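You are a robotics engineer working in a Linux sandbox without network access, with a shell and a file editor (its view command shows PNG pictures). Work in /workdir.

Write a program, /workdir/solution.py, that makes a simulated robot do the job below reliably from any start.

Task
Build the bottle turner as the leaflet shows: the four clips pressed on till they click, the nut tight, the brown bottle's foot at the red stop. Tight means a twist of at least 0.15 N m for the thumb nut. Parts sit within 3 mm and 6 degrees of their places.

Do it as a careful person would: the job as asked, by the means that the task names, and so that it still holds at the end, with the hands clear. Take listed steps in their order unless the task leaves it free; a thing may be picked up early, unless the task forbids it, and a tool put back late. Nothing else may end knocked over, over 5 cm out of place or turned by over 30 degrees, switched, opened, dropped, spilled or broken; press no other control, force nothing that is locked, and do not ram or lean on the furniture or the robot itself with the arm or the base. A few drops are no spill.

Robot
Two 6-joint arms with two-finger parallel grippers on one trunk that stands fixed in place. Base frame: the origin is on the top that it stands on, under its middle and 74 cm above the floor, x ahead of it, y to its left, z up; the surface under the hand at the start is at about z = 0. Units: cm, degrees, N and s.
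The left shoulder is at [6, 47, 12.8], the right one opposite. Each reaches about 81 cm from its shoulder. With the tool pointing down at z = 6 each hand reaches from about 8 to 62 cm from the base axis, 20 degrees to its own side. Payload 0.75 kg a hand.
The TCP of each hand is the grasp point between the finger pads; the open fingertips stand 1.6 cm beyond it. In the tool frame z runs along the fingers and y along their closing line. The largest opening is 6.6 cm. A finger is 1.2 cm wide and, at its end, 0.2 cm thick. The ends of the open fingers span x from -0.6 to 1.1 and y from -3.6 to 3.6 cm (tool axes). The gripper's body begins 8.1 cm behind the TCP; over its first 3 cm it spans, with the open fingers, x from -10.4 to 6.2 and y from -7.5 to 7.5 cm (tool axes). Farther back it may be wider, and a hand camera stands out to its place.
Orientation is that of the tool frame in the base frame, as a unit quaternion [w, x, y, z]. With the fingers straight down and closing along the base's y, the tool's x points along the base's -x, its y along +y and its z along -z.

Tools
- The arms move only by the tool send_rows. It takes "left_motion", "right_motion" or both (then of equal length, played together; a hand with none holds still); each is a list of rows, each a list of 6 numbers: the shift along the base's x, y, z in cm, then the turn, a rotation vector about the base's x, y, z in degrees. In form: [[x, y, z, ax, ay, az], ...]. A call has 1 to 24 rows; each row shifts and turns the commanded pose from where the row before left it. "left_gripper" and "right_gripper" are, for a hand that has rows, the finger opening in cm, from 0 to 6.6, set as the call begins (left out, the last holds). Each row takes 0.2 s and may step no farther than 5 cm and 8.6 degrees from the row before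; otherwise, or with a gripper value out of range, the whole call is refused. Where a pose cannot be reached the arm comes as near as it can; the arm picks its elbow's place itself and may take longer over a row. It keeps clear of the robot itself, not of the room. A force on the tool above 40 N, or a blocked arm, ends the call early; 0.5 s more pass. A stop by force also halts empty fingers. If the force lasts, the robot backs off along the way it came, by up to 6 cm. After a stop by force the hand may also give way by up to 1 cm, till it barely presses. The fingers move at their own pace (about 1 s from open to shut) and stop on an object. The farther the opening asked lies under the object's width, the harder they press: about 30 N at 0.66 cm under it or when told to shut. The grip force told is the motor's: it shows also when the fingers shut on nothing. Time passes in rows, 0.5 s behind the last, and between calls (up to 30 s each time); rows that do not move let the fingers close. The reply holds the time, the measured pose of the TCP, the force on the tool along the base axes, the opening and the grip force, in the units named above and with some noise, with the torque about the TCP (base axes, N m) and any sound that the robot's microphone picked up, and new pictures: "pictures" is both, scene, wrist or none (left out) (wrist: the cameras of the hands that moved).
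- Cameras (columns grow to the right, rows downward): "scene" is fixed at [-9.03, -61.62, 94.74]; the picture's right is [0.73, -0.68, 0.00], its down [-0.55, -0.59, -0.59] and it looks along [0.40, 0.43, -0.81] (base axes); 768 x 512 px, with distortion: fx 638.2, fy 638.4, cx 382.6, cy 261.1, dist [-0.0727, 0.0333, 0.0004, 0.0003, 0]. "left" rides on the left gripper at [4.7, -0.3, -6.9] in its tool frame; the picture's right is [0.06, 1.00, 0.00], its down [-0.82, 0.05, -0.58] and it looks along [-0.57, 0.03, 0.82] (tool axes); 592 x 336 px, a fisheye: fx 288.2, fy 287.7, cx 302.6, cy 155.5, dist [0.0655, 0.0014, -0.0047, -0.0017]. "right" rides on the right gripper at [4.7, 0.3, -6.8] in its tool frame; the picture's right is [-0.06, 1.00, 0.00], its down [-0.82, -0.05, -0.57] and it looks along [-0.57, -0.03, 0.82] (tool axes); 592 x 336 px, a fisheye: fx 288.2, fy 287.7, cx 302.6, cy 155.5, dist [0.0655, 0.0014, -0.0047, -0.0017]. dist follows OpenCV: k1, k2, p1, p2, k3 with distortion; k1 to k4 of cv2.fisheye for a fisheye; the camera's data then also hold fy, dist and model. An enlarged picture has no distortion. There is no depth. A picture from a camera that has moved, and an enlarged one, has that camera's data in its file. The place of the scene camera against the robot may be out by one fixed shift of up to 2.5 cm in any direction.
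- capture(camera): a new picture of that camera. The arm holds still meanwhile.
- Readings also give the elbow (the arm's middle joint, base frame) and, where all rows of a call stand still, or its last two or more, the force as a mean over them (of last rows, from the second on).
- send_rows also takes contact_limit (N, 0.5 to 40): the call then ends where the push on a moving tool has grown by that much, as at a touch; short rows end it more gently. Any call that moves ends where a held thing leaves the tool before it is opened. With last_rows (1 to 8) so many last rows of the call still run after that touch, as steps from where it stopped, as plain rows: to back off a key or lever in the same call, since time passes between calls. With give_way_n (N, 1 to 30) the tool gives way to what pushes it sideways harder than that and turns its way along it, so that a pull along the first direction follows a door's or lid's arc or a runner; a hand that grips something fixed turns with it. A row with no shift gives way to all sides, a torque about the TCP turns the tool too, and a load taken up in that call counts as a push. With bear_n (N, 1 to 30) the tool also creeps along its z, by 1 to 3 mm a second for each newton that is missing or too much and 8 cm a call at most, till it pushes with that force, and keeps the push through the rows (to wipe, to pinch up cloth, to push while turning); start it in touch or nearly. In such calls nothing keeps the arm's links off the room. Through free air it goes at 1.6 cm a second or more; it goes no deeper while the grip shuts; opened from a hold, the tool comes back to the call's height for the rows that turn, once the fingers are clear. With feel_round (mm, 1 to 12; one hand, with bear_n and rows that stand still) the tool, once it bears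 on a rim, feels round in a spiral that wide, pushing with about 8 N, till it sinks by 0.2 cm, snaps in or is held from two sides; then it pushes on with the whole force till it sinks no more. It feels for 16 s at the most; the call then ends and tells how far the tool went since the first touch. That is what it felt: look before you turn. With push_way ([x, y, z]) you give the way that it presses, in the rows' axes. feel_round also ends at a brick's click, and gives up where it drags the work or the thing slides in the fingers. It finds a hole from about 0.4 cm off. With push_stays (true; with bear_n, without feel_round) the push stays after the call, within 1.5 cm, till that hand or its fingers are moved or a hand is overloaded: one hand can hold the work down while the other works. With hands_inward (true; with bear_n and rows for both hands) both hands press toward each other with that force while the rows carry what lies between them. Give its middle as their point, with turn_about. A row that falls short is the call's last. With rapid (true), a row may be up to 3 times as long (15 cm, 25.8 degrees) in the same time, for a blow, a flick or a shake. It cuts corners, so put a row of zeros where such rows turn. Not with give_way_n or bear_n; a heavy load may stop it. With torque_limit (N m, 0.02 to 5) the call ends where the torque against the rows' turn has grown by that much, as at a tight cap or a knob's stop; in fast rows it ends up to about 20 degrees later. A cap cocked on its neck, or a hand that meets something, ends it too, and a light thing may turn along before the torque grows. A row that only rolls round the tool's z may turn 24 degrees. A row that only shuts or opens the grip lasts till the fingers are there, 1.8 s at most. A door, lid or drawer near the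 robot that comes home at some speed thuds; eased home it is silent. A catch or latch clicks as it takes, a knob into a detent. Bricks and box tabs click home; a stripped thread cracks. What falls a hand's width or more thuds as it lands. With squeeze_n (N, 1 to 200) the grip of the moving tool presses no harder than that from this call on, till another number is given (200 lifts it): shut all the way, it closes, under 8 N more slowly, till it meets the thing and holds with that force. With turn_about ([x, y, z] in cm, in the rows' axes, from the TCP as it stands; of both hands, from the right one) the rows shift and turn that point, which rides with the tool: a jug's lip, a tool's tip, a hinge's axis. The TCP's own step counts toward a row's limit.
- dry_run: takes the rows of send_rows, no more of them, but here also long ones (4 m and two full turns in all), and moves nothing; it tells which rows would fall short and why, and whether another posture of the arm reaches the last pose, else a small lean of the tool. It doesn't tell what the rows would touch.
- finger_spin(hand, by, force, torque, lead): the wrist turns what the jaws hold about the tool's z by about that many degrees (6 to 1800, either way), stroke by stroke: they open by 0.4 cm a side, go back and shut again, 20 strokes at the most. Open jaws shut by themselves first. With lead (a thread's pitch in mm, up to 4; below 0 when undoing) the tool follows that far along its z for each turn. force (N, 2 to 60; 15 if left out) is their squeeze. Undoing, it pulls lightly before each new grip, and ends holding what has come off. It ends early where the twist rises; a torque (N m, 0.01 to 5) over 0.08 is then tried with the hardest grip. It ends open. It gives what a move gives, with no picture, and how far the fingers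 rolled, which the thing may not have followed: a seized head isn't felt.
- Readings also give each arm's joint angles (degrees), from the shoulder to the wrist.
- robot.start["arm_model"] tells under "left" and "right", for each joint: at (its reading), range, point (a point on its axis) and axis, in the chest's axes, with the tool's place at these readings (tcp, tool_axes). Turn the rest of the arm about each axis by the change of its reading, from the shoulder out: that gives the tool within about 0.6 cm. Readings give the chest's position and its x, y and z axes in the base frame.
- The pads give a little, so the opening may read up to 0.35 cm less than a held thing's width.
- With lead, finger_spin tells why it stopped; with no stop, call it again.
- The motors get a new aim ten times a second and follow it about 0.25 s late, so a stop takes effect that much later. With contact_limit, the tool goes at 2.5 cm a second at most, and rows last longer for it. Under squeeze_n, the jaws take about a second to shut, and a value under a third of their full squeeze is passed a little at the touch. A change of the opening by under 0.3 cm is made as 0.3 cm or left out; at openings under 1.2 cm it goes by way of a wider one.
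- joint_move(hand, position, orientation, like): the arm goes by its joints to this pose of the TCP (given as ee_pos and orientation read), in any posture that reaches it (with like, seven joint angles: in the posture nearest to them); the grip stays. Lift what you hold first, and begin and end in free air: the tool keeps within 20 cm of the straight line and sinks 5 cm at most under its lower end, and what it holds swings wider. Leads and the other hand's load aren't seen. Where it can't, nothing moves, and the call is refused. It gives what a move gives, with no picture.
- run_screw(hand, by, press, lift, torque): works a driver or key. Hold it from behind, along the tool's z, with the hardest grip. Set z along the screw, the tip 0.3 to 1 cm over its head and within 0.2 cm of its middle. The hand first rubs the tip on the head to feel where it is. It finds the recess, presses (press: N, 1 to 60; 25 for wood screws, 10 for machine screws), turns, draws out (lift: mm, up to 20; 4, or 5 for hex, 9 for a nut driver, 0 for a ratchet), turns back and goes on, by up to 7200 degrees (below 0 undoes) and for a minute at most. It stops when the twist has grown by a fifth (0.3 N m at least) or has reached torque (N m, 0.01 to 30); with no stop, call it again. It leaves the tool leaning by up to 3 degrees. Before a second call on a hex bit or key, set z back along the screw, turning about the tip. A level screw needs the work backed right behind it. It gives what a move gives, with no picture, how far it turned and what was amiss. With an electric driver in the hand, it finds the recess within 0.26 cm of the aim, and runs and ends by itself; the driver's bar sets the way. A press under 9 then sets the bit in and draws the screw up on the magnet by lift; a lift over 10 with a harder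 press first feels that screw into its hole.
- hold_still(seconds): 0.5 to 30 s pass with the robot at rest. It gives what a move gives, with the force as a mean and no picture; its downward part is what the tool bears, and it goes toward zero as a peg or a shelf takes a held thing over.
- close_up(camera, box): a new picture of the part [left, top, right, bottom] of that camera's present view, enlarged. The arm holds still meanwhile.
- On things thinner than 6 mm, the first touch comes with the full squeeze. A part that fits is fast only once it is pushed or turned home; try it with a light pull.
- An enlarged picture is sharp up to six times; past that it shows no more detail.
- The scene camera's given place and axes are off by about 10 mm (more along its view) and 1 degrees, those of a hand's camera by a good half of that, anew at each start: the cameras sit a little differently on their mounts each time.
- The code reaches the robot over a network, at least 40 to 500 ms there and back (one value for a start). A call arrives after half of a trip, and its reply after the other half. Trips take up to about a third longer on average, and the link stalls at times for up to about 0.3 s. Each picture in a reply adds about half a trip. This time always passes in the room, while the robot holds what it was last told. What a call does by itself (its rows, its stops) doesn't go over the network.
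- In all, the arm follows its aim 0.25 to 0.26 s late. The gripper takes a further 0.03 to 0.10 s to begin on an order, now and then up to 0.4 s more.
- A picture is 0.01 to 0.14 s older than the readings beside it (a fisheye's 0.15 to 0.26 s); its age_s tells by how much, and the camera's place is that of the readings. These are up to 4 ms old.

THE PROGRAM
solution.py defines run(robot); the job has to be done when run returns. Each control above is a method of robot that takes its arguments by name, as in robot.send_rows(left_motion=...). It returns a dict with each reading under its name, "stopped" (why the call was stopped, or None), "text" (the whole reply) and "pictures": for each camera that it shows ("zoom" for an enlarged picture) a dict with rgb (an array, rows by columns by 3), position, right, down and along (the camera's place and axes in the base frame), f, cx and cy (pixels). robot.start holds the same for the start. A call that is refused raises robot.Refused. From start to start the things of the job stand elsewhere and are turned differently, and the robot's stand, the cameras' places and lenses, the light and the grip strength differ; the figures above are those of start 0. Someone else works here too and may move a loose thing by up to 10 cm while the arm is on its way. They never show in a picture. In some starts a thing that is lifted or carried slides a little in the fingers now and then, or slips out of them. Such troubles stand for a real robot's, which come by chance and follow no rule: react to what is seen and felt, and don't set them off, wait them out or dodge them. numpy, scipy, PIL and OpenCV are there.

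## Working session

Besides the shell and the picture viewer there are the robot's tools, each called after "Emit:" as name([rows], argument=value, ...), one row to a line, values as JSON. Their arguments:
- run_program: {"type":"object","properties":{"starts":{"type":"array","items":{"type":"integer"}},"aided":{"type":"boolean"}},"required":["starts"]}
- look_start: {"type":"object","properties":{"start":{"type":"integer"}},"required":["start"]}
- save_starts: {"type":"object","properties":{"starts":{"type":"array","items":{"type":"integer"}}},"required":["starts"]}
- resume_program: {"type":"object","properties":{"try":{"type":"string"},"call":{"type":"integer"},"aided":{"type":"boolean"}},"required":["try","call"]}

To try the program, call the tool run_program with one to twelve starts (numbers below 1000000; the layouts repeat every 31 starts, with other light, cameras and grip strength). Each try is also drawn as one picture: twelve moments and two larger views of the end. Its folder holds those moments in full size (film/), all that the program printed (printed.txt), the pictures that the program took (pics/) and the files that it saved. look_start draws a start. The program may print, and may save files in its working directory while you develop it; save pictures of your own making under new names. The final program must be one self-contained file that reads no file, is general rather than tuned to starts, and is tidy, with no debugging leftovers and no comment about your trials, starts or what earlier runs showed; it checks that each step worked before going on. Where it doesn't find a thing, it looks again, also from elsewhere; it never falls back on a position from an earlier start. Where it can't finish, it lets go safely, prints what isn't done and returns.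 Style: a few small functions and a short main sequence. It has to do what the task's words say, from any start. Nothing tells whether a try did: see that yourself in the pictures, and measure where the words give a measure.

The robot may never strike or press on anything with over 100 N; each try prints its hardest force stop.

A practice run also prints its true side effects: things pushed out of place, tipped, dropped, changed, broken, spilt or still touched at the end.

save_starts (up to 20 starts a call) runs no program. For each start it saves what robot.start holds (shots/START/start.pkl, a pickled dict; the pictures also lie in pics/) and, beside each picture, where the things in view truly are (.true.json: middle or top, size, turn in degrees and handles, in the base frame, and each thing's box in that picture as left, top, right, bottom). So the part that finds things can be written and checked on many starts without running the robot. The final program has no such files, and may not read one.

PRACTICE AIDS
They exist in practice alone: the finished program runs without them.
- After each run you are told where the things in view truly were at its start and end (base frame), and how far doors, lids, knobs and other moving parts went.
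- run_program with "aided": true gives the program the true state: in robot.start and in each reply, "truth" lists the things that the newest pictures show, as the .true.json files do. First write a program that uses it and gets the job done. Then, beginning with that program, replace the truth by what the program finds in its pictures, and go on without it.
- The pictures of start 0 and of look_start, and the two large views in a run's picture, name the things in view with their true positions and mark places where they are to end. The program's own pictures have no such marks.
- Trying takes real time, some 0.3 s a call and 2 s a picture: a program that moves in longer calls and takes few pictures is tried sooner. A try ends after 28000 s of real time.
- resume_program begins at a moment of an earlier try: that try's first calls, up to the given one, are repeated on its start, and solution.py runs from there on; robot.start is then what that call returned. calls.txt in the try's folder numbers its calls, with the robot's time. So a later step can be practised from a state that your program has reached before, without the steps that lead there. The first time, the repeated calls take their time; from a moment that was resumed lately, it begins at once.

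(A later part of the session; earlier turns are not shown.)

```bash
cd /workdir; cat src/d_arm.py src/e_find.py src/f_hand.py
```

```text
# ---------------------------------------------------------------- the arms


GIVE = np.array([0.8, 0.24, 0.23, 1.4, 1.5, 3])  # how many degrees each joint gives under 1 N m
PAD = np.array([0.28, 0, 1.1])  # the point near the fingertips that grips


class Setback(Exception):
    """Something went wrong that a new look and a new try may mend."""


def pointing(place, heading=0, lean=0):
    """A tool pose that points down, then leans its wrist back from the heading, toward its camera."""
    return frame(place) @ about_z(heading) @ about_y(180 - lean)


def drag(joints):
    """By how many degrees each joint sags under its command, and by how many friction holds it back."""
    _, upper, elbow, twist, bend, _ = np.radians(joints)
    fore = upper + elbow
    weight = 0.92 * np.sin(upper) + 0.6 * np.sin(fore)
    sag = [0, 1.3 * weight, 0.37 * np.sin(fore), -0.5 * np.sin(twist) * np.sin(bend) * np.sin(fore),
           0.6 * (np.cos(twist) * np.cos(bend) * np.sin(fore) + np.sin(bend) * np.cos(fore)), 0]
    return np.array(sag), np.array([0.18, 0.5 + 0.55 * abs(weight), 0.45, 0.2, 0.2, 0.2])


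class Arm:
    """One arm's kinematics, and moves that allow for the friction and sag of its joints."""

    def __init__(self, robot, side):
        self.robot, self.side = robot, side
        model = robot.start["arm_model"][side]
        chain = np.array([model["point"][k] for k in (1, 3, 5)] + [model["tcp"]])
        self.shoulder = chain[0] + robot.start["chest position"]
        self.links = np.linalg.norm(np.diff(chain, axis=0), axis=1)
        self.heard = ""
        self.note(robot.start)
        self.limits = np.delete(model["range"], 2, 0).T
        self.limits[:, 1:3] += self.joints[1:3] - np.array(model["at"])[[1, 3]]
        self.command, self.command_known = moved(self.reading, (0, 0, 1)), False
        self.lag = np.zeros((6, 2))  # what drag() misses: a part that is steady and one that goes with the direction
        self.doubt = np.tile(np.diag([0.15, 0.1]) ** 2, (6, 1, 1))

    def forward(self, joints):
        """The poses of the elbow, the wrist and the tool."""
        waist, shoulder, elbow, twist, bend, roll = joints
        upper, fore, hand = (frame((0, 0, length)) for length in self.links)
        at_elbow = frame(self.shoulder) @ about_z(waist) @ about_y(shoulder) @ upper @ about_y(elbow)
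        return at_elbow, at_elbow @ fore, at_elbow @ fore @ about_z(twist) @ about_y(bend) @ about_z(roll) @ hand

    def inverse(self, pose, straightest=0):
        """Joint angles for a tool pose; beyond its reach the elbow is left at its straightest."""
        upper, fore, hand = self.links
        wrist = pose[:3, 3] - hand * pose[:3, 2] - self.shoulder
        elbow = np.arccos(np.clip((wrist @ wrist - upper ** 2 - fore ** 2) / (2 * upper * fore),
                                  -1, np.cos(np.radians(straightest))))
        shoulder = (np.arctan2(np.hypot(*wrist[:2]), wrist[2])
                    - np.arctan2(fore * np.sin(elbow), upper + fore * np.cos(elbow)))
        waist, shoulder, elbow = np.degrees([np.arctan2(wrist[1], wrist[0]), shoulder, elbow])
        rest = (about_z(waist) @ about_y(shoulder + elbow)).T @ pose
        return np.r_[waist, shoulder, elbow, np.degrees([np.arctan2(rest[1, 2], rest[0, 2]),
                                                         np.arccos(np.clip(rest[2, 2], -1, 1)),
                                                         np.arctan2(rest[2, 1], -rest[2, 0])])]

    def note(self, reply):
        self.reply = reply
        self.reading = frame(reply[self.side + "_ee_pos"])
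        self.reading[:3, :3] = Rotation.from_quat(np.roll(reply[self.side + "_orientation"], -1)).as_matrix()
        self.joints = self.inverse(self.reading)
        self.width = reply[self.side + "_gripper_width"]
        self.listen(reply)

    def listen(self, reply):
        self.heard += " ".join(line for line in reply["text"].splitlines() if "heard" in line)

    def slack(self):
        """The command that holds the arm where it is."""
        return self.forward(self.joints - drag(self.joints)[0])[2]

    def yielding(self, joints, push):
        """How far the joints give when the fingertips bear down with this force."""
        heights = [apply(self.forward(joints + step)[2], PAD)[2] for step in np.eye(7, 6) * 0.01]
        return GIVE * push * np.degrees(heights[6] - np.array(heights[:6]))

    def send(self, rows, width=None, **options):
        if width is not None:
            options[self.side + "_gripper"] = float(width)
        for first in range(0, len(rows), 24):
            motion = np.round(rows[first:first + 24], 3).tolist()
            self.note(self.robot.send_rows(**{self.side + "_motion": motion}, **options))
            for row in motion:
                self.command = moved(self.command, row[:3], row[3:])
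            if self.reply["stopped"]:
                self.command, self.command_known = self.slack(), False
                return

    def pin_command(self):
        """In free air, make the commanded pose a known one again."""
        pose = self.slack()
        orientation = np.roll(Rotation.from_matrix(pose[:3, :3]).as_quat(), 1)
        with suppress(self.robot.Refused):
            self.note(self.robot.joint_move(hand=self.side, position=pose[:3, 3].tolist(), orientation=orientation.tolist(),
                                            like=self.reply[self.side + "_joint angles"]))
            self.command, self.command_known = pose, True

    def follow(self, path, free=True, push=0, **options):
        """Go through joint angles, each commanded ahead by the lag expected for its direction; end with a short push down."""
        aims, rows, command, last, way = [], [], self.command, self.joints, np.zeros(6)
        travel = abs(path[-1] - self.joints).max()
        self.lag[:, 0] *= 0.6 if travel > 20 else 1
        for joints in path:
            way, last = np.where(abs(joints - last) > 0.04, np.sign(joints - last), way), joints
            sag, friction = drag(joints)
            aims.append(joints - sag + self.lag[:, 0] + way * (friction + self.lag[:, 1]))
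        if push:
            aims[-1:] = aims[-1] + np.outer([1, 1, 1, 1, 0.5], self.yielding(last, push))
        for aim in aims:
            step = gap(command, self.forward(aim)[2])
            count = int(max(np.linalg.norm(step[:3]) / 4.9, np.linalg.norm(step[3:]) / 8.5)) + 1
            rows += [step / count] * count
            command = moved(command, step[:3], step[3:])
        self.send(rows, **options)
        self.doubt += np.diag([0.08 + 0.003 * min(travel, 30), 0.01]) ** 2
        if free and self.command_known and not self.reply["stopped"]:
            self.learn(way, (last - self.joints).clip(-1, 1))

    def learn(self, way, short):
        for k in np.flatnonzero(way):
            mix = np.array([1, way[k]])
            gain = self.doubt[k] @ mix / (mix @ self.doubt[k] @ mix + 0.1 ** 2)
            self.lag[k] = (self.lag[k] + gain * short[k]).clip(-0.8, 0.8)
            self.doubt[k] -= np.outer(gain, mix @ self.doubt[k])


# ---------------------------------------------------------------- finding things


def colour_cast(data):
    """The camera's tint on the grey table: the commonest tint that is near grey."""
    red, green, blue = cv2.split(np.log(cv2.GaussianBlur(np.asarray(data["rgb"], np.float32), (0, 0), 2) + 6))
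    tints = np.dstack([red - green, blue - green])[:len(green) // 2][green[:len(green) // 2] > 4.3]
    cast = np.median(tints[tints[:, 0] - tints[:, 1] < np.percentile(tints[:, 0] - tints[:, 1], 60)], 0)
    for _ in range(3):
        cast = np.median(tints[np.linalg.norm(tints - cast, axis=1) < 0.08], 0)
    return cast


def candidates(picture, kind, covers, blur, count, riders=(), fallen=False):
    """Fits of the kind at the likely places of a picture; blur is the doubt in the camera's pose, riders sit on the thing."""
    for rest in kind.rests[:None if fallen else 1]:
        points = apply(rest, kind.shape.points[np.isin(kind.shape.colour, [kind.colour, "lit " + kind.colour])])
        low, high = np.percentile(points, [1, 99], axis=0)
        size, middle = high - low, (high + low) / 2
        heights = middle[2] + (np.linspace(-0.25, 0.4, 4) * size[2] if size[2] > 2 * max(size[:2]) else np.zeros(1))
        for x, y, heading in places(picture, kind.colour, size[:2], heights, covers, count):
            step, doubt = (180, 4) if max(size[:2]) > 4 else (45, 14)
            guesses = [frame((x, y, 0)) @ about_z(heading + turn) @ frame(-middle * [1, 1, 0]) @ rest
                       for turn in range(0, kind.symmetry if is_upright(rest) else 360, step)]
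            fits = []
            for guess in guesses:
                cov = spread(guess, frame(guess[:3, 3]), (0.5, 0.5, 0.1), (0.1, 0.1, doubt))
                own = [(kind.support.shape, guess)] if kind.support and rest is kind.rests[0] else []
                own += [(rider.kind.shape, guess @ rider.seat) for rider in riders]
                fits.append(fit(picture, kind.shape, guess, cov + spread(guess, picture.pose, 0.2 * blur, blur), covers + own))
            yield max(fits, key=lambda found: found.score)


# ---------------------------------------------------------------- the hands and their cameras


WIDE, NEAR = [60, 0, 540, 336], [110, 0, 490, 336]  # parts of a hand camera's view
OPEN = 6.6
BODY = np.concatenate([np.stack(np.meshgrid(*(np.linspace(a, b, int((b - a) / 2.2) + 2) for a, b in spans)), -1).reshape(-1, 3)
                       for spans in [((-3.2, 3.2), (-8, 8), (-11.5, -7.6)), ((2.5, 6.7), (-1.7, 1.7), (-10.5, -7.4)),
                                     ((-13.5, -4), (-3.1, 3.1), (-15, -7.6)), ((-4.5, 4.5), (-3.5, 3.5), (-22, -13))]])
ELBOW = circle(14, 0)[::4]


@lru_cache(None)
def finger_shape(width, step=0.1):
    return Shape(step, *fingers(width))


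def camera_pose(data):
    return from_axes([data["right"], data["down"], data["along"]], data["position"])


class Hand(Arm):
    """An arm with its gripper and camera; its poses are corrected by the joints' offsets."""

    def __init__(self, robot, side):
        super().__init__(robot, side)
        self.sign = 1 if side == "left" else -1
        self.offsets = np.zeros(6)
        self.told_mount = self.mount = inv(self.reading) @ camera_pose(robot.start["pictures"][side])
        self.cast = self.load = self.hold = self.held_width = None

    @property
    def pose(self):
        return self.forward(self.joints + self.offsets)[2]

    def solve(self, pose):
        return self.inverse(pose, 13) - self.offsets

    def send(self, rows, **options):
        super().send(rows, **options)
        if self.load and self.width < self.held_width - 1:
            thing, self.load = self.load, None
            print("LOST", thing.kind.name, (self.pose @ self.hold)[:3, 3], self.reply["stopped"], self.heard)
            thing.pose = self.pose @ self.hold
            thing.lose()
            raise Setback(f"the {thing.kind.name} slipped out of the fingers")

    def strain(self, joints):
        """A cost that grows near the joints' limits and the arm's singular postures."""
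        low, high = np.maximum(self.limits[0], [-175, -175, 14, -175, 8, -175]), self.limits[1]
        room = np.minimum(joints - low, high - joints)
        return np.inf if room.min() < 2 else np.sum(np.clip(1 - room / [25, 15, 30, 25, 25, 25], 0, 1) ** 2) + (joints[5] / 400) ** 2

    def points(self, joints, width):
        """Points on the hand, under the forearm and round the elbow."""
        elbow, wrist, tool = self.forward(joints + self.offsets)
        forearm = np.linspace(elbow[:3, 3], wrist[:3, 3], 12) - [0, 0, 4]
        return np.r_[apply(tool, np.r_[finger_shape(round(width, 1), 0.7).points, BODY]), forearm, elbow[:3, 3] + ELBOW]

    def look(self, pose=None):
        """A wide picture, or a narrower one if this pose lies well within it and no big load fills it."""
        near = (pose is not None and unit((inv(self.pose @ self.mount) @ pose)[:3, 3])[2] > 0.88
                and not (self.load and self.width > 4))
        reply = self.robot.close_up(camera=self.side, box=NEAR if near else WIDE)
        self.listen(reply)
        data = reply["pictures"]["zoom"]
        self.joints = self.inverse(camera_pose(data) @ inv(self.told_mount))
        if self.cast is None:
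            self.cast = colour_cast(data)
            self.find_mount(Picture(data, self.mount, self.cast))
        picture = Picture(data, self.pose @ self.mount, self.cast)
        picture.fingers = [(finger_shape(round(self.width, 1)), self.pose)]
        if self.load:
            picture.fingers.append((self.load.kind.shape, self.sight_load(picture)))
        return picture

    def find_mount(self, picture):
        """Measure where the camera sits against the open fingers."""
        cov = spread(np.eye(4), self.mount, (0.35, 0.35, 0.5), 0.6)
        found = max((fit(picture, finger_shape(OPEN), frame(self.mount[:3, 2] * depth), cov)
                     for depth in (-1.8, -0.9, 0, 0.9, 1.8)), key=lambda each: each.score)
        found = fit(picture, finger_shape(OPEN), found.pose, cov)
        if found.share > 0.7:
            self.mount = inv(found.pose) @ self.mount

    def sight_load(self, picture):
        """Measure how the load sits in the fingers; it may have slid down or turned."""
        def attempt(drop, shift, turn):
            guess = moved(self.pose @ self.hold, (0, 0, -drop))
            cov = spread(guess, self.pose @ frame(PAD), (shift, 0.08, shift), (1, turn, 1.5))
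            return fit(picture, self.load.kind.shape, guess, cov, picture.fingers)

        found = attempt(0, 0.15, 2)
        drops = (0.3, 1.1, 1.9, 2.7) if self.load.kind.shape.high[2] > 4 else (0.3,)
        slid = max((attempt(drop, 0.4, 8) for drop in drops), key=lambda each: each.score)
        print("held %.2f %.2f %d" % (found.score, slid.score, found.seen), gap(self.hold, inv(self.pose) @ found.pose), gap(found.pose, slid.pose) if slid.score > found.score + 0.03 else "")
        self.load.pose = (slid if slid.score > found.score + 0.07 else found).pose
        self.hold = inv(self.pose) @ self.load.pose
        return self.load.pose

    def grip(self, width):
        self.send(np.zeros((2, 6)), squeeze_n=200, width=width)

    def glide(self, pose, step=1.0, **options):
        """Go to a pose in a straight line."""
        start, way = self.pose, gap(self.pose, pose)
        count = int(max(np.linalg.norm(way[:3]) / step, np.linalg.norm(way[3:]) / 4)) + 1
        parts = np.minimum(np.arange(1, count + 2) / count, 1)
        self.follow([self.solve(moved(start, part * way[:3], part * way[3:])) for part in parts], **options)

    def settle(self, pose, within, point=PAD, upright=0.6):
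        """Go to a pose, and correct it till this point of the tool stands at its place; upright weighs the height."""
        for k in range(4):
            miss = apply(pose, point) - apply(self.pose, point)
            if np.linalg.norm(miss * [1, 1, upright]) < within and abs(gap(self.pose, pose)[3:]).max() < 1:
                break
            self.glide(pose)
            if self.reply["stopped"] or k > 0 and np.linalg.norm(gap(self.pose, pose)[:3]) > 0.8:
                raise Setback("the hand was held up on its way")
        print("  settle", k, apply(pose, point) - apply(self.pose, point))
```

```bash
cd /workdir; cat src/g_bench.py src/h_survey.py
```

```text
# ---------------------------------------------------------------- the bench: what is where, and ways round it


BACK_WALL = 68
BACK = 6  # how far behind a grip the hand pauses to look
LEANS = range(-54, 61, 6)
STROKE = 60  # the hand turns the nut from this many degrees before its goal to as many after it
DETOURS = [np.array([0, -rise, rise * pull, 0, 0, 0]) for rise in (0, 5, 10, 16, 24, 34) for pull in (0, 0.8)[:1 + (rise > 0)]]
STOCK = {BOTTLE: 1, HOPPER: 1, PEG: 1, POST: 1, ARM: 1, NUT: 1, PAN: 1, ROLLER: 2, BLOCK: 4, CLIP: 4}


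class Thing:
    """pose is None while it isn't found; home is where its support stands.

    Once it is fitted, seat is its place on the base, and stance is how it was last seen to stand there.
    """

    def __init__(self, kind, pose=None):
        self.kind, self.pose, self.home, self.seat, self.score = kind, pose, None, None, 0
        self.stance, self.last_place, self.failed_grasps = np.eye(4), None, []
        self.handled = self.fallen = self.snapped = False

    def lose(self):
        """Forget where it is; if it was in the hand, or went missing before, it may also have fallen over."""
        self.fallen = self.handled or self.last_place is not None
        self.last_place, self.pose, self.seat, self.score = self.pose[:3, 3], None, None, 0
        self.failed_grasps = []


# One way to take a thing: the hand, how the thing is turned for it, the tool's pose on the thing so turned,
# and the width between the fingers once they grip and before.
Plan = namedtuple("Plan", "cost hand thing turn grasp width opening", defaults=[None] * 6)


def is_ready(thing):
    """Whether the thing lies as it was laid out, and not as after a fall."""
    return np.allclose(thing.pose[2], thing.kind.rests[0][2], atol=0.3)


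def opening(width, play):
    return min(width + play, OPEN)


class Bench:
    def __init__(self, robot):
        self.hands = [Hand(robot, side) for side in ("left", "right")]
        self.things = [Thing(PEDESTAL, frame(hand.shoulder * [1, 1, 0])) for hand in self.hands] + [Thing(POLE, frame())]
        self.base, self.easel = Thing(BASE), Thing(EASEL)
        self.left_wall = self.hands[0].shoulder[1] + 9  # taken to be close by till the table is seen to go farther
        self.things += [self.base, self.easel] + [Thing(kind) for kind in STOCK for _ in range(STOCK[kind])]

    def loose(self, *kinds):
        return [thing for thing in self.things if thing.kind in kinds and thing.seat is None]

    def fitted(self):
        return [thing for thing in self.things if thing.seat is not None]

    def shapes(self, *skip):
        return ([(thing.kind.shape, thing.pose) for thing in self.things if thing.pose is not None and thing not in skip]
                + [(thing.kind.support.shape, thing.home) for thing in self.things if thing.home is not None])

    def shift_base(self, pose):
        self.base.pose = pose
        for thing in self.fitted():
            thing.pose = pose @ thing.seat

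    def covers(self, picture, *skip):
        return picture.fingers + self.shapes(*skip)

    def clearances(self, points, skip):
        """How near the points come to the table, the walls and each thing."""
        gaps = [points[:, 2].min(), BACK_WALL - points[:, 0].max(), self.left_wall - points[:, 1].max()]
        for shape, pose in self.shapes(skip):
            local = apply(inv(pose), points)
            near = local[((local > shape.low - 4) & (local < shape.high + 4)).all(1)]
            if len(near):
                gaps.append(shape.distance(near).min())
        return np.array(gaps)

    def effort(self, hand, pose, width, rise, skip):
        """The cost of working at a tool pose: the arm's strain and the hand's nearness to things."""
        if pose[2, 2] > -0.3:
            return np.inf
        postures = [hand.solve(each) for each in (pose, pose @ at(-BACK), moved(pose, (0, 0, rise)))]
        cost = sum(hand.strain(joints) for joints in postures)
        for joints in postures:
            if cost < np.inf:
                gaps = self.clearances(hand.points(joints, width), skip)
                cost += np.sum(np.clip(1 - gaps / 1.2, 0, 1) ** 2) if gaps.min() > 0.05 else np.inf
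        return cost

    def put_efforts(self, hand, thing, goal, grasp, width):
        """The effort at the goal for each turn that leaves the thing as it is; the nut's is that of a whole stroke."""
        kind = thing.kind
        efforts = [self.effort(hand, goal @ turn @ grasp, opening(width, 0.8), kind.depth + 2, thing) for turn in kind.turns]
        steps = STROKE // kind.symmetry if kind is NUT else 0
        return np.mean([np.roll(efforts, step) for step in range(-steps, steps + 1)], 0)

    def plan(self, thing, start, goal, grips, bound=np.inf):
        """The easiest way, if any costs less than the bound, to take the thing from the start to the goal."""
        kind, best = thing.kind, Plan(bound)
        pad, sides = PAD + [0, 0, 0 if is_upright(start) else 0.3], (0,) if is_upright(goal) else (90, -90)
        for lean, side, hand, (point, heading, width) in product(sorted(LEANS, key=abs), sides, self.hands, grips):
            skew = (heading + 45) % 90 - 45  # the pads square up a thing that they meet askew
            grasp, wide = pointing(point, heading - skew, lean + side) @ frame(-pad), opening(width, 1.6 + abs(skew) / 20)
            cost = ((lean - 3) / 30) ** 2 + max(abs(lean) - 36, 0) / 6 + (skew / 30) ** 2
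            cost += sum(np.exp(-20 * abs(grasp - failed)[:3, :3].max() ** 2) for failed in thing.failed_grasps)
            if cost >= best.cost:
                continue
            turns = [turn @ frame(point) @ about_z(skew) @ inv(frame(point)) for turn in kind.turns]
            takes = [self.effort(hand, start @ turn @ grasp, wide, 1, thing) for turn in turns]
            cost += 0.7 * min(takes)
            if cost < best.cost:
                cost += min(self.put_efforts(hand, thing, goal, grasp, width))
            if cost < best.cost:
                best = Plan(cost, hand, thing, turns[np.argmin(takes)], grasp, width, wide)
        return best

    def free_spots(self, thing, rest):
        """Poses on the table, with room round them, in which the thing rests like that."""
        points = thing.kind.shape.points[::9]
        for x, y, heading in product((16, 24, 32, 40), range(-36, 37, 9), range(0, thing.kind.symmetry if is_upright(rest) else 360, 90)):
            pose = frame((x, y, 0), (0, 0, heading)) @ rest
            if self.clearances(apply(pose, points), thing)[1:].min() > 3.9:
                yield pose

    def risk(self, hand, joints):
        """A cost that is over 20 where the hand or its load would hit something, or the arm can't go."""
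        points = hand.points(joints, hand.width)
        if hand.load:
            points = np.r_[points, apply(hand.forward(joints + hand.offsets)[2] @ hand.hold, hand.load.kind.shape.points[::9])]
        gaps = self.clearances(points, hand.load)
        return np.sum(np.clip(1 - gaps / 4, 0, 2) ** 2 + 20 * (gaps < 0.3)) + min(hand.strain(joints) / 4, 20)

    def swing(self, hand, pose, **options):
        """Go to a pose by the joints, in an arch that clears what is known."""
        hand.pin_command()
        start, end = hand.joints, hand.solve(pose)

        def path(detour, count):
            phase = np.linspace(0, np.pi, count + 1)[1:, None]
            return start + (1 - np.cos(phase)) / 2 * (end - start) + np.sin(phase) * detour

        detour = min(DETOURS, key=lambda each: 0.01 * abs(each).sum() + sum(self.risk(hand, joints) for joints in path(each, 16)[:-1]))
        count = int(np.max((abs(end - start) / 2 + abs(detour)) * np.pi / [4, 4, 5, 7, 7, 7])) + 3
        hand.follow([*path(detour, count), end], **options)
        if hand.reply["stopped"]:
            raise Setback("the hand was held up on its way")


# ---------------------------------------------------------------- the survey


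FAINT, CLEAR = 0.42, 0.58  # scores of a fit that may be, and of one that surely is, the thing looked for
# x, y, z, heading and lean of the left hand where it looks for things; the right hand's are their mirror image
OUTLOOKS = [(24, 28, 28, -20, -20), (37, 33, 26, 0, 15), (28, 22, 26, 25, -15), (30, 44, 26, -50, -10), (24, 10, 26, -30, -15),
            (40, 20, 24, 10, 10), (38, 50, 24, 0, 10)]
BASE_OUTLOOKS = [(26, 8, 26, -10, 5), (22, 2, 22, 20, 20), (33, 14, 22, -65, 15), (24, 0, 30, 0, 0), (28, -8, 28, -20, 15),
                 (26, 18, 30, -40, 0)]


def levelled(pose, kind):
    """The pose that a thing of this kind has when it rests there."""
    def upright(rest):
        link = pose @ inv(rest)
        return frame((*link[:2, 3], 0), (0, 0, heading_of(link))) @ rest
    return min(map(upright, kind.rests), key=lambda each: np.linalg.norm(gap(each, pose) * [1, 1, 1, 0.05, 0.05, 0.05]))


def sight(picture, thing, covers, shift, turn, blur=0.4):
    """Fit a thing near where it is thought to be; blur is the doubt in the camera's pose."""
    cov = (spread(thing.pose, frame(thing.pose[:3, 3]), (shift, shift, 0.05), (0.2, 0.2, turn))
           + spread(thing.pose, picture.pose, 0.4 * blur, blur))
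    return fit(picture, thing.kind.shape, thing.pose, cov, covers)


def outlook(hand, x, y, z, heading, lean):
    return pointing((x, hand.sign * y, z), hand.sign * heading, lean)


def calibrate(bench, views):
    """Fit the offsets of all joints, and the base's place, to views of the base."""
    def misses(x):
        base, found = frame((x[0], x[1], 0), (0, 0, x[2])), [x[3:] / np.tile([1, 0.6, 0.5, 2.5, 1, 1.7], 2)]
        for hand, joints, tool in views:
            offsets = x[3:9] if hand.sign > 0 else x[9:]
            found.append(gap(hand.forward(joints + offsets)[2], base @ tool) / np.repeat([0.12, 0.25], 3))
        return np.concatenate(found)

    start = np.r_[gap(np.eye(4), bench.base.pose)[[0, 1, 5]], np.zeros(12)]
    result = least_squares(misses, start, loss="soft_l1", f_scale=2)
    x = result.x
    print("calib", x.round(2), np.abs(result.fun[12:]).reshape(-1, 6).max(1).round(1))
    bench.base.pose = frame((x[0], x[1], 0), (0, 0, x[2]))
    bench.hands[0].offsets, bench.hands[1].offsets = x[3:9], x[9:]


def park(bench, hand):
    bench.swing(hand, outlook(hand, 32, 39, 25, -15, 0))


def make_way(bench, hand):
    """Park the other hand, unless it already stands high on its own side."""
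    for other in bench.hands:
        if other is not hand and (other.sign * other.pose[1, 3] < 27 or other.pose[2, 3] < 22):
            park(bench, other)


def base_sightings(bench, hand, blur):
    """Look for the base from one outlook after another; gives each picture that shows it, and its pose there."""
    for view in BASE_OUTLOOKS:
        shift = (0, 0, 0) if bench.base.pose is None else bench.base.pose[:3, 3] - [33, 0, 0]
        bench.swing(hand, moved(outlook(hand, *view), shift))
        picture = hand.look()
        found = max(candidates(picture, BASE, picture.fingers, blur, 3, bench.fitted()),
                    key=lambda each: each.share * (each.seen > 300), default=None)
        print("base?", hand.side, found and (round(found.share, 2), round(found.seen), gap(np.eye(4), found.pose)))
        if found and found.share > 0.7 and found.seen > 300:
            yield picture, found.pose


def survey_base(bench):
    """Find the base and the leaflet behind it, and calibrate both arms on the base."""
    views, leaflets = [], []
    for hand in bench.hands:
        bench.swing(hand, outlook(hand, *OUTLOOKS[0]))
    for hand in bench.hands:
        hand.look()
        for picture, base in islice(base_sightings(bench, hand, 2.5), 3):
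            views.append((hand, hand.joints, inv(base) @ hand.pose))
            guess = frame((51.5, base[1, 3], 0))
            leaflet = fit(picture, LEAFLET.shape, guess, spread(guess, guess, (2.5, 4, 0.5), (1, 2, 5)), picture.fingers)
            leaflets.append((leaflet.score * leaflet.whole, inv(base) @ leaflet.pose))
            if bench.base.pose is None:
                bench.base.pose, bench.easel.pose = levelled(base, BASE), guess
        park(bench, hand)
    if len({view[0] for view in views}) < 2:
        raise Setback("the base isn't found")
    calibrate(bench, views)
    bench.easel.pose = levelled(bench.base.pose @ max(leaflets, key=lambda each: each[0])[1], EASEL)
    print("leaflet", [round(each[0], 2) for each in leaflets], gap(np.eye(4), bench.easel.pose))


def scan(bench, picture, kind):
    """Enter the loose things of this kind that the picture shows."""
    things = bench.loose(kind)
    covers = picture.fingers + [each for each in bench.shapes(*things) if not kind.support or each[0] is not kind.support.shape]
    for found in candidates(picture, kind, covers, 0.5, len(things) + 2, fallen=any(thing.fallen for thing in things)):
        score = found.score * min(1, 0.35 + found.whole) - 0.03 * (not is_upright(found.pose))
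        points = apply(found.pose, kind.shape.points[::7])
        twins = [thing for thing in things if thing.pose is not None and kind.shape.distance(apply(inv(thing.pose), points)).min() < 0]
        thing = min(twins or things, key=lambda each: each.score)
        if score > max(thing.score, FAINT):
            thing.pose, thing.score = levelled(found.pose, kind), score
    for thing in things:
        if kind.support and thing.pose is not None and is_ready(thing):
            thing.home = thing.pose


def table_edge(picture, start):
    """How far to the left of this y the picture shows the grey table top, and so no wall."""
    for y in np.arange(start, 80, 0.5):
        line = np.linspace([20, y, 0], [60, y, 0], 40)
        line = line[picture.shows(line, picture.fingers)]
        if len(line) < 6 or np.median(sample(picture.likeness("grey"), picture.project(line))) < 0.5:
            return y
    return 80


def overlook(hand, point, distance):
    """A tool pose from which the hand's camera sees the table round this point."""
    heading = np.degrees(np.arctan2(*(point - hand.shoulder)[1::-1]))
    poses = {lean: pointing((*point[:2], 0), heading, lean) @ at(-distance) for lean in range(-20, 61, 10)}
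    return poses[min(poses, key=lambda lean: hand.strain(hand.solve(poses[lean])) + ((lean + 10) / 40) ** 2)]


def search(bench, kinds):
    """Look where lost things last were, then from one outlook after another, till all are clearly seen."""
    views = []
    for thing in bench.loose(*kinds):
        if thing.pose is None and thing.last_place is not None:
            hand = min(bench.hands, key=lambda each: np.linalg.norm(each.shoulder - thing.last_place))
            views += [(hand, overlook(hand, thing.last_place, distance)) for distance in (20, 28)]
    views += [(hand, outlook(hand, *view)) for view in OUTLOOKS for hand in bench.hands]
    for k, (hand, pose) in enumerate(views):
        if bench.risk(hand, hand.solve(pose)) >= 20:
            continue
        make_way(bench, hand)
        bench.swing(hand, pose, width=OPEN)
        picture = hand.look()
        bench.left_wall = max(bench.left_wall, table_edge(picture, bench.left_wall - 2) - 1.5)
        for kind in kinds:
            if any(thing.score < 0.75 for thing in bench.loose(kind)):
                scan(bench, picture, kind)
        print("scan", k, hand.side, bench.left_wall, [round(thing.score * 100) for thing in bench.loose(*kinds)])
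        if all(thing.score > CLEAR for thing in bench.loose(*kinds)):
            return


def find_base(bench):
    """Look for the base anew, with a hand that is free, and note if it has moved."""
    hand = min(bench.hands, key=lambda each: 100 * bool(each.load) + abs(each.pose[1, 3]))
    make_way(bench, hand)
    for _, base in islice(base_sightings(bench, hand, 0.5), 1):
        if np.linalg.norm(gap(bench.base.pose, base) * [1, 1, 0, 0, 0, 0.25]) > 0.6:
            bench.shift_base(levelled(base, BASE))
    park(bench, hand)
```

```bash
cd /workdir; cat src/i_work.py src/j_main.py
```

```text
# ---------------------------------------------------------------- taking a part


def recheck(picture, thing, covers, score):
    """See from close by whether a thing that fell lies another way up than it seemed."""
    kind, pose, rivals = thing.kind, thing.pose, []
    middle, level = (kind.shape.low + kind.shape.high) / 2, pose[:2, np.argmin(abs(pose[2, :3]))]
    for rest, turn in product(kind.rests, range(0, 360, 90)):
        guess = about_z(np.degrees(np.arctan2(level[1], level[0])) + turn) @ rest
        guess = moved(guess, (apply(pose, middle) - apply(guess, middle)) * [1, 1, 0])
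        if guess[:3, 2] @ pose[:3, 2] < 0.7:
            rivals.append(sight(picture, Thing(kind, guess), covers, 0.7, 15))
    best = max(rivals, key=lambda found: found.score + 0.03 * is_upright(found.pose), default=None)
    if best and best.score > score + (0.1 if is_upright(pose) else 0.04):
        thing.pose = levelled(best.pose, kind)
        raise Setback(f"the {kind.name} lies otherwise than it seemed")


def take(bench, plan):
    """Look at the thing from nearer and nearer, grip it and lift it."""
    hand, thing, grasp = plan.hand, plan.thing, plan.turn @ plan.grasp
    print("== take", thing.kind.name, hand.side, "cost %.1f lean %d" % (plan.cost, np.degrees(np.arcsin(-plan.grasp[2, 0]))), plan.width, plan.opening, thing.pose[:3, 3], hand.reply.get("clock"), hand.robot.n)
    thing.failed_grasps.append(plan.grasp)
    make_way(bench, hand)
    bench.swing(hand, thing.pose @ grasp @ at(-BACK), width=plan.opening)
    for backs, doubt in (((2.8,), 0.35), ((1.2, 0), 0.12)):
        picture = hand.look(thing.pose)
        found = sight(picture, thing, bench.covers(picture, thing), doubt, 15 * doubt)
        print("see %.2f %.2f %d" % (found.share, found.score, found.seen), gap(thing.pose, found.pose))
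        if thing.fallen:
            recheck(picture, thing, bench.covers(picture, thing), max(found.score, FAINT))
        if found.score < FAINT:
            thing.lose()
            raise Setback(f"the {thing.kind.name} isn't where it was")
        thing.pose = found.pose
        for back in backs:
            hand.settle(thing.pose @ grasp @ at(-back), 0.25 if back else 0.12)
    hold = inv(hand.pose) @ thing.pose @ plan.turn
    hand.grip(0)
    print("grip", hand.width, gap(inv(plan.grasp), hold))
    if abs(hand.width + 0.1 - plan.width) > 0.35:
        hand.grip(plan.opening)
        raise Setback(f"the fingers missed the {thing.kind.name}")
    hand.load, hand.hold, hand.held_width, thing.handled = thing, hold, hand.width, True
    thing.failed_grasps.pop()
    hand.glide(moved(hand.pose, (0, 0, 4)))


def let_go(hand):
    """Take the load off the arm, open the fingers a little and draw them back."""
    hand.load = None
    hand.follow([hand.joints] * 3, free=False, width=opening(hand.held_width + 0.1, 0.8))
    hand.glide(hand.pose @ at(-BACK), free=False)


def turned_goal(bench, hand, goal):
    """The goal, turned as suits the way the load is held, and the effort there."""
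    efforts = bench.put_efforts(hand, hand.load, goal, inv(hand.hold), hand.held_width)
    return goal @ hand.load.kind.turns[np.argmin(efforts)], min(efforts)


def set_down(bench, hand, spot):
    """Put the load down on the table."""
    thing, goal = hand.load, turned_goal(bench, hand, spot)[0]
    print("== set down", thing.kind.name, goal[:3, 3])
    bench.swing(hand, moved(goal, (0, 0, 4)) @ inv(hand.hold))
    hand.look(goal)
    hand.settle(moved(goal, (0, 0, 0.8)) @ inv(hand.hold), 0.3)
    sink(hand, goal, 4)
    let_go(hand)
    thing.pose, thing.failed_grasps = goal, []


def put_aside(bench, hand):
    """Put the load back on its support, or on a free spot of the table."""
    spots = bench.free_spots(hand.load, hand.load.kind.rests[0]) if hand.load.home is None else [hand.load.home]
    set_down(bench, hand, min(spots, key=lambda spot: turned_goal(bench, hand, spot)[1]))


def restage(bench, things, goal, bound):
    """The best way to move one of the things to a spot from where it is easier to take to the goal, or at least more upright."""
    best = None
    for thing in things:
        kind, middle = thing.kind, (thing.pose + goal)[:3, 3] / 2
        for rest in kind.rests[bool(kind.support):1 if is_ready(thing) else None]:
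            for spot in sorted(bench.free_spots(thing, rest), key=lambda each: np.linalg.norm(each[:3, 3] - middle))[:8]:
                onward = min(bench.plan(thing, spot, goal, kind.grips, bound).cost, 30 - 10 * rest[2, 2])
                first = bench.plan(thing, thing.pose, spot, kind.grips + kind.spare_grips, bound - onward) if onward < bound else None
                if first and first.hand:
                    best, bound = (first, spot), first.cost + onward
    return best


def fetch(bench, kind, goal):
    """Take up a loose thing of this kind in a grip that suits the goal; gives the hand."""
    for _ in range(4):
        if any(thing.pose is None for thing in bench.loose(kind)):
            search(bench, [kind])
        things = [thing for thing in bench.loose(kind) if thing.pose is not None]
        things = ([thing for thing in things if np.linalg.norm(gap(thing.pose, goal)[:3]) < 3]
                  or [thing for thing in things if thing.score > CLEAR] or things)
        plan = min((bench.plan(thing, thing.pose, goal, kind.grips) for thing in things), key=lambda each: each.cost, default=Plan(np.inf))
        detour = restage(bench, things, goal, plan.cost - 1) if plan.cost > 3.5 else None
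        if detour:
            first, spot = detour
            take(bench, first)
            set_down(bench, first.hand, spot)
        elif plan.hand:
            take(bench, plan)
            return plan.hand
        else:
            for thing in things:
                thing.lose()
            break
    raise Setback(f"no {kind.name} is found within reach")


# ---------------------------------------------------------------- fitting a part


# Shifts ahead, to the left and up, as the hand faces: to look past its load, and to try again for a hole.
LOOKOUTS = [(0, 0, 0), (0, 4.5, 0), (0, -4.5, 0), (-9, 6, 2), (-9, -6, 2), (-16, 12, 2), (-16, -12, 2), (5, 9, 4), (5, -9, 4)]
ASIDES = 0.12 * np.array([(0, 0, 0), (0, 0, 0), (1, 0, 0), (-1, 0, 0), (0, 1, 0), (0, -1, 0), (2, 0, 0), (-2, 0, 0)])
TWIST = 0.22  # N m at which a stroke on the nut ends
PITCH = 0.1


def over(goal, kind, up):
    return moved(goal, goal[:3, 0] * kind.slant * max(up, 0) + [0, 0, up])


def height(hand, goal):
    """How far the load is above its goal."""
    return (hand.pose @ hand.hold)[2, 3] - goal[2, 3]


def beside(pose, tool, shift):
    return moved(pose, apply(about_z(heading_of(tool @ about_y(180))), shift))


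def sink(hand, goal, force):
    """Lower the load to the goal in small steps; where it is held up, bear on it with at most that force."""
    kind, push = hand.load.kind, 0
    while push <= force and height(hand, goal) > kind.floor:
        before = height(hand, goal)
        up = max(before - (0.7 if 1 < before < kind.depth - 0.6 else 0.35), kind.floor - 0.15)
        hand.follow([hand.solve(over(goal, kind, up) @ inv(hand.hold))], free=False, push=push)
        print("  sink", push, gap(np.eye(4), inv(goal) @ hand.pose @ hand.hold), hand.reply[hand.side + "_ft_force"], hand.reply["stopped"] or "", hand.heard)
        push = 0 if height(hand, goal) < before - 0.15 else push + 4


def locate(bench, hand, host, seat, otherwise=None, picture=None):
    """Look where a seat on its host appears; gives otherwise if too much is hidden to tell."""
    picture = picture or hand.look(host.pose @ seat)
    base = found = sight(picture, bench.base, bench.covers(picture, bench.base, hand.load), 0.3, 1.5)
    print("base %.2f %.2f %.2f %.2f" % (found.share, found.score, found.whole, found.doubt(host.stance @ seat)), gap(bench.base.pose, found.pose))
    if base.whole > 0.06 and base.score < CLEAR:
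        hand.glide(moved(hand.pose, (0, 0, 5)), free=False)
        find_base(bench)
        raise Setback("the base isn't where it was")
    if base.doubt(np.eye(4)) < 0.2:
        bench.shift_base(levelled(base.pose, BASE))
    if host is not bench.base:
        guess = base.pose @ host.seat
        link = carry(guess, base.pose)
        found = fit(picture, host.kind.shape, guess, link @ base.cov @ link.T + spread(guess, guess, *host.kind.play),
                    bench.covers(picture, host, hand.load))
        print("host %.2f %.2f %d %.2f" % (found.share, found.score, found.seen, found.doubt(seat)), gap(np.eye(4), inv(guess) @ found.pose))
    if found.doubt(seat) < 0.12 and found.score > FAINT:
        anchor = inv(base.pose) @ found.pose @ at(host.kind.anchor)
        host.stance = frame(anchor[:3, 3], (0, 0, heading_of(anchor))) @ at(-host.kind.anchor)
    elif otherwise is None or base.doubt(host.stance @ seat) > 0.18:
        return otherwise
    return base.pose @ host.stance @ seat


def approach(bench, hand, host, seat):
    """Bring the load over its seat, and give the seat's pose; if the load hides it from everywhere, the other hand looks."""
    kind = hand.load.kind
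    for shift in LOOKOUTS:
        pose = over(host.pose @ seat, kind, kind.depth + 4) @ inv(hand.hold)
        pose = beside(pose, pose, shift)
        if bench.risk(hand, hand.solve(pose)) < 20 and (hand.solve(pose)[2] > 33 or not any(shift)):
            bench.swing(hand, pose)
            goal = locate(bench, hand, host, seat)
            check_reach(hand, over(host.pose @ seat, kind, kind.depth + 2) @ inv(hand.hold))
            if goal is not None:
                break
    else:
        find_base(bench)
        goal = host.pose @ seat
    if any(shift):
        bench.swing(hand, over(goal, kind, kind.depth + 3) @ inv(hand.hold))
    return goal


def seated(kind, miss, tilt=5):
    """Whether a thing that is off its seat by this pose sits well."""
    miss = gap(np.eye(4), miss)
    return (abs(miss[:2]).max() < kind.leeway and -0.6 < miss[2] < (0.5 if kind is NUT else 0.3)
            and np.linalg.norm(miss[3:5 if kind.symmetry < 90 else 6]) < tilt)


def check_reach(hand, pose):
    if hand.strain(hand.solve(pose)) == np.inf:
        raise Setback(f"the {hand.load.kind.name} can't be brought to its place as it is held")


def insert(bench, hand, host, seat):
    """Bring the load down into its seat by eye; where it meets the rim, lift it and try a little to one side."""
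    kind = hand.load.kind
    goal, effort = turned_goal(bench, hand, host.pose @ seat)
    print("== insert", kind.name, "effort %.1f" % effort, hand.robot.n)
    if effort == np.inf:
        put_aside(bench, hand)
        raise Setback(f"the {kind.name} needs another grip")
    seat = inv(host.pose) @ goal @ about_z(STROKE * (kind is NUT))
    goal = approach(bench, hand, host, seat)
    for aside in ASIDES:
        for up in (1.9, 1.1, 0.45):
            if up < 1.9:
                goal = locate(bench, hand, host, seat, goal)
            hover = over(beside(goal, hand.pose, aside), kind, kind.depth + up) @ inv(hand.hold)
            check_reach(hand, hover)
            hand.glide(hover)
            print("  hover", gap(np.eye(4), inv(goal) @ hand.pose @ hand.hold))
        hand.settle(hover, 0.13, hand.hold[:3, 3], 0.3)
        for step in kind.entry:
            hand.glide(beside(goal, hand.pose, aside) @ step @ inv(hand.hold), free=False)
            print("  entry", gap(np.eye(4), inv(goal) @ hand.pose @ hand.hold), hand.reply[hand.side + "_ft_force"])
        sink(hand, beside(goal, hand.pose, aside), min(kind.push, 8))
        if 0.2 < height(hand, goal) < kind.depth - 0.4:
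            sink(hand, goal, kind.push)
        goal = locate(bench, hand, host, seat, goal)
        print("in", gap(np.eye(4), inv(goal) @ hand.load.pose))
        if seated(kind, inv(goal) @ hand.load.pose) or "snap" in hand.heard:
            return goal
        hand.glide(moved(hand.pose, (0, 0, kind.depth + 2.8 - height(hand, goal))), free=False)
    put_aside(bench, hand)
    raise Setback(f"the {kind.name} didn't go in")


def inspect(bench, hand, thing, host, seat):
    """Check by eye, from two places if need be, that the thing sits in its seat; if not, it counts as loose again."""
    for again in (False, True):
        if again:
            bench.swing(hand, overlook(hand, thing.pose[:3, 3], thing.pose[2, 3] + thing.kind.shape.high[2] + 8))
        picture = hand.look(thing.pose)
        goal = locate(bench, hand, host, seat, host.pose @ seat, picture)
        found, askew = (fit(picture, thing.kind.shape, goal, spread(goal, goal, *doubts), bench.covers(picture, thing))
                        for doubts in [((0.2, 0.15, 0.2), (4, 1, 2)), ((0.6, 0.6, 0.3), 12)])
        print("final %.2f %.2f %d" % (found.share, found.score, found.seen), gap(np.eye(4), inv(goal) @ found.pose), "%.2f" % askew.score, gap(np.eye(4), inv(goal) @ askew.pose) if askew.score > found.score + 0.03 else "")
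        if askew.score > found.score + 0.08:
            found = askew
        if found.score > FAINT and seated(thing.kind, inv(goal) @ found.pose, 9):
            return
    thing.lose()
    if found.score > FAINT:
        thing.pose = found.pose
    raise Setback(f"the {thing.kind.name} didn't stay in its place")


def mount(bench, kind, host, seat, finish=None):
    """Fit a thing of this kind into the seat on its host."""
    hand = next((hand for hand in bench.hands if hand.load), None) or fetch(bench, kind, host.pose @ seat)
    thing, hand.heard = hand.load, ""
    goal = insert(bench, hand, host, seat)
    if finish:
        finish(hand, goal, host)
    thing.seat = thing.stance = inv(bench.base.pose) @ host.pose @ seat
    thing.pose = bench.base.pose @ thing.seat
    let_go(hand)
    thing.snapped = "snap" in hand.heard
    inspect(bench, hand, thing, host, seat)
    return thing


def bear_down(hand):
    """Press straight down, harder and harder, till something snaps."""
    start = aim = hand.pose
    for force in (8, 16, 22, 27, 32, 37, 42):
        hand.follow([hand.solve(aim)], free=False, push=force)
        drift = apply(hand.pose, PAD) - apply(start, PAD)
        print("  press", force, drift, gap(start, hand.pose)[3:], hand.reply[hand.side + "_ft_force"], hand.reply["stopped"] or "", hand.heard)
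        if "snap" in hand.heard or hand.reply["stopped"] or np.linalg.norm(drift) > 0.6:
            break
        aim = moved(aim, -drift * [0.6, 0.6, 0])
    hand.follow([hand.solve(start)] * 2, free=False)


def press(bench, clip):
    """Set the fingertips on the clip and press it till it snaps."""
    if clip.snapped:
        return
    plan = bench.plan(clip, clip.pose, clip.pose, [((0, 0, 1.9), 0, 1.2)])
    hand, grasp = plan.hand, plan.turn @ plan.grasp
    tip = np.array([0.28 - 0.5 * np.sign(round(grasp[2, 0], 3)), 0, 1.55])
    grasp = moved(grasp, [0, 0, 1.4] - apply(grasp, tip))
    print("== press", hand.side, "cost %.1f lean %d" % (plan.cost, np.degrees(np.arcsin(-plan.grasp[2, 0]))), hand.robot.n)
    make_way(bench, hand)
    bench.swing(hand, clip.pose @ at(4) @ grasp, width=2.8)
    goal = locate(bench, hand, clip, np.eye(4), clip.pose)
    hand.glide(goal @ at(2) @ grasp, width=1.6)
    goal = locate(bench, hand, clip, np.eye(4), goal)
    for up in (1, 0.4):
        hand.glide(goal @ at(up) @ grasp)
    hand.heard = ""
    hand.glide(goal @ at(-0.1) @ grasp, free=False)
    print("  touch", gap(np.eye(4), inv(goal) @ hand.pose @ inv(grasp)))
    bear_down(hand)
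    hand.glide(moved(hand.pose, (0, 0, 5)), free=False)
    clip.snapped = "snap" in hand.heard
    if not clip.snapped:
        raise Setback("a clip didn't click")


def stroke(hand, axis, hold, end, **options):
    """Turn the hand about the z of this frame till what it holds has that heading; gives how far it went."""
    start = heading_of(inv(axis) @ hand.pose @ hold)
    headings = np.r_[np.linspace(start, end, int(abs(end - start) / 7.5) + 2)[1:], end]
    hand.follow([hand.solve(axis @ about_z(heading) @ inv(hold)) for heading in headings], free=False, **options)
    print("  stroke", gap(np.eye(4), inv(axis) @ hand.pose @ hold), "%.2f" % np.dot(hand.reply[hand.side + "_moment"], hand.pose[:3, 2]), hand.width, (hand.reply["stopped"] or "")[:70], hand.heard)
    return start - heading_of(inv(axis) @ hand.pose @ hold)


def engage(hand, goal, arm):
    """Give the nut its first turn, pressing lightly."""
    stroke(hand, goal @ at(-0.3, (0, 0, -STROKE)), hand.hold, -STROKE, torque_limit=TWIST)


def square_up(hand, goal, arm):
    """With the hopper in its hole, swing the arm square to the base; leave the hopper against the way the post leans."""
    hole = frame((0, -7.5, 0))
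    aside = (inv(arm.stance @ hole) @ arm.seat @ hole)[0, 3]
    print("  square up", aside)
    hand.glide(moved(goal, arm.pose[:3, :2] @ [aside + 0.06, 0.15]) @ inv(hand.hold), free=False)


def tighten(bench, arm):
    """Set the nut on its stud, and turn it stroke by stroke till it is down and resists firmly twice running."""
    if bench.loose(NUT):
        mount(bench, NUT, arm, at(1.15), engage)
    nut = next(thing for thing in bench.fitted() if thing.kind is NUT)
    plan = bench.plan(nut, nut.pose, nut.pose, NUT.grips)
    hand, hold, twists, firm = plan.hand, inv(plan.grasp), [], 0
    seat = NUT.turns[np.argmin(bench.put_efforts(hand, nut, nut.pose, plan.grasp, plan.width))]
    print("== tighten cost %.1f lean %d" % (plan.cost, np.degrees(np.arcsin(-plan.grasp[2, 0]))), hand.robot.n)
    make_way(bench, hand)
    bench.swing(hand, nut.pose @ seat @ about_z(STROKE) @ plan.grasp @ at(-3), width=3.6)
    for _ in range(28):
        stud = locate(bench, hand, arm, np.eye(4), arm.pose)
        axis = stud @ about_z(-heading_of(inv(bench.base.pose) @ stud)) @ at(nut.seat[2, 3] - arm.seat[2, 3]) @ seat
        hand.settle(axis @ about_z(STROKE) @ plan.grasp, 0.12)
        hand.grip(0)
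        if abs(hand.width + 0.1 - plan.width) > 0.5:
            hand.grip(3.6)
            break
        sunk = stroke(hand, axis, hold, -STROKE, torque_limit=TWIST) / 360 * PITCH
        nut.seat[2, 3] = max(nut.seat[2, 3] - sunk, arm.seat[2, 3] + 0.6)
        twists.append(-np.dot(hand.reply[hand.side + "_moment"], hand.pose[:3, 2]))
        stopped = "torque" in (hand.reply["stopped"] or "")
        firm = firm + 1 if stopped or twists[-1] > np.median(twists[:9]) + 0.17 else 0
        hand.grip(3.6)
        if stopped:
            hand.pin_command()
        if firm > 1 and nut.seat[2, 3] < arm.seat[2, 3] + 0.68:
            return hand.glide(hand.pose @ at(-BACK), free=False)
        stroke(hand, axis @ at(0.7), hold, STROKE)
    hand.glide(hand.pose @ at(-BACK), free=False)
    inspect(bench, hand, nut, arm, inv(arm.seat) @ nut.seat)
    raise Setback("the thumb nut isn't tight")


# ---------------------------------------------------------------- the job


class GiveUp(Exception):
    """A step failed time after time."""


def persist(bench, step, *arguments):
    """Do a step; after a setback lift the hands clear and try again."""
    for attempt in range(8):
        try:
            for hand in bench.hands:
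                if attempt and hand.pose[2, 3] < 20:
                    hand.glide(moved(hand.pose, (0, 0, 5)), free=False)
            return step(bench, *arguments)
        except (Setback, bench.hands[0].robot.Refused) as setback:
            print(f"Setback: {setback}.")
            reason = str(setback)
    raise GiveUp(reason)


def build(bench):
    base = bench.base
    blocks = [persist(bench, mount, BLOCK, base, frame((x, y, 1.2))) for x, y in BLOCK_HOLES]
    persist(bench, mount, PEG, base, frame((-11, -2, 1.2)))
    for y in (0.6, -4.6):
        persist(bench, mount, ROLLER, base, frame((-5, y, 5.4)))
    for block in reversed(blocks):
        clip = persist(bench, mount, CLIP, block, at(4.2))
        persist(bench, press, clip)
    persist(bench, mount, PAN, base, frame((10, -2, 1.2)))
    post = persist(bench, mount, POST, base, frame((7.8, 5.5, 1.2)))
    persist(bench, mount, BOTTLE, base, frame((-0.2, -2, 8.8)))
    arm = persist(bench, mount, ARM, post, at(12.2))
    persist(bench, tighten, arm)
    persist(bench, mount, HOPPER, arm, frame((0, -7.5, -2)), square_up)


def withdraw(bench):
    """Put down what is held, and park both hands."""
    for hand in bench.hands:
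        try:
            if hand.load:
                put_aside(bench, hand)
            park(bench, hand)
        except Setback as setback:
            print(f"While withdrawing, {setback}.")


def run(robot):
    bench = Bench(robot)
    try:
        persist(bench, survey_base)
        persist(bench, search, list(STOCK))
        build(bench)
    except GiveUp as reason:
        print(f"Not done: {reason}. Still to fit:", ", ".join(thing.kind.name for thing in bench.loose(*STOCK)))
    withdraw(bench)
```

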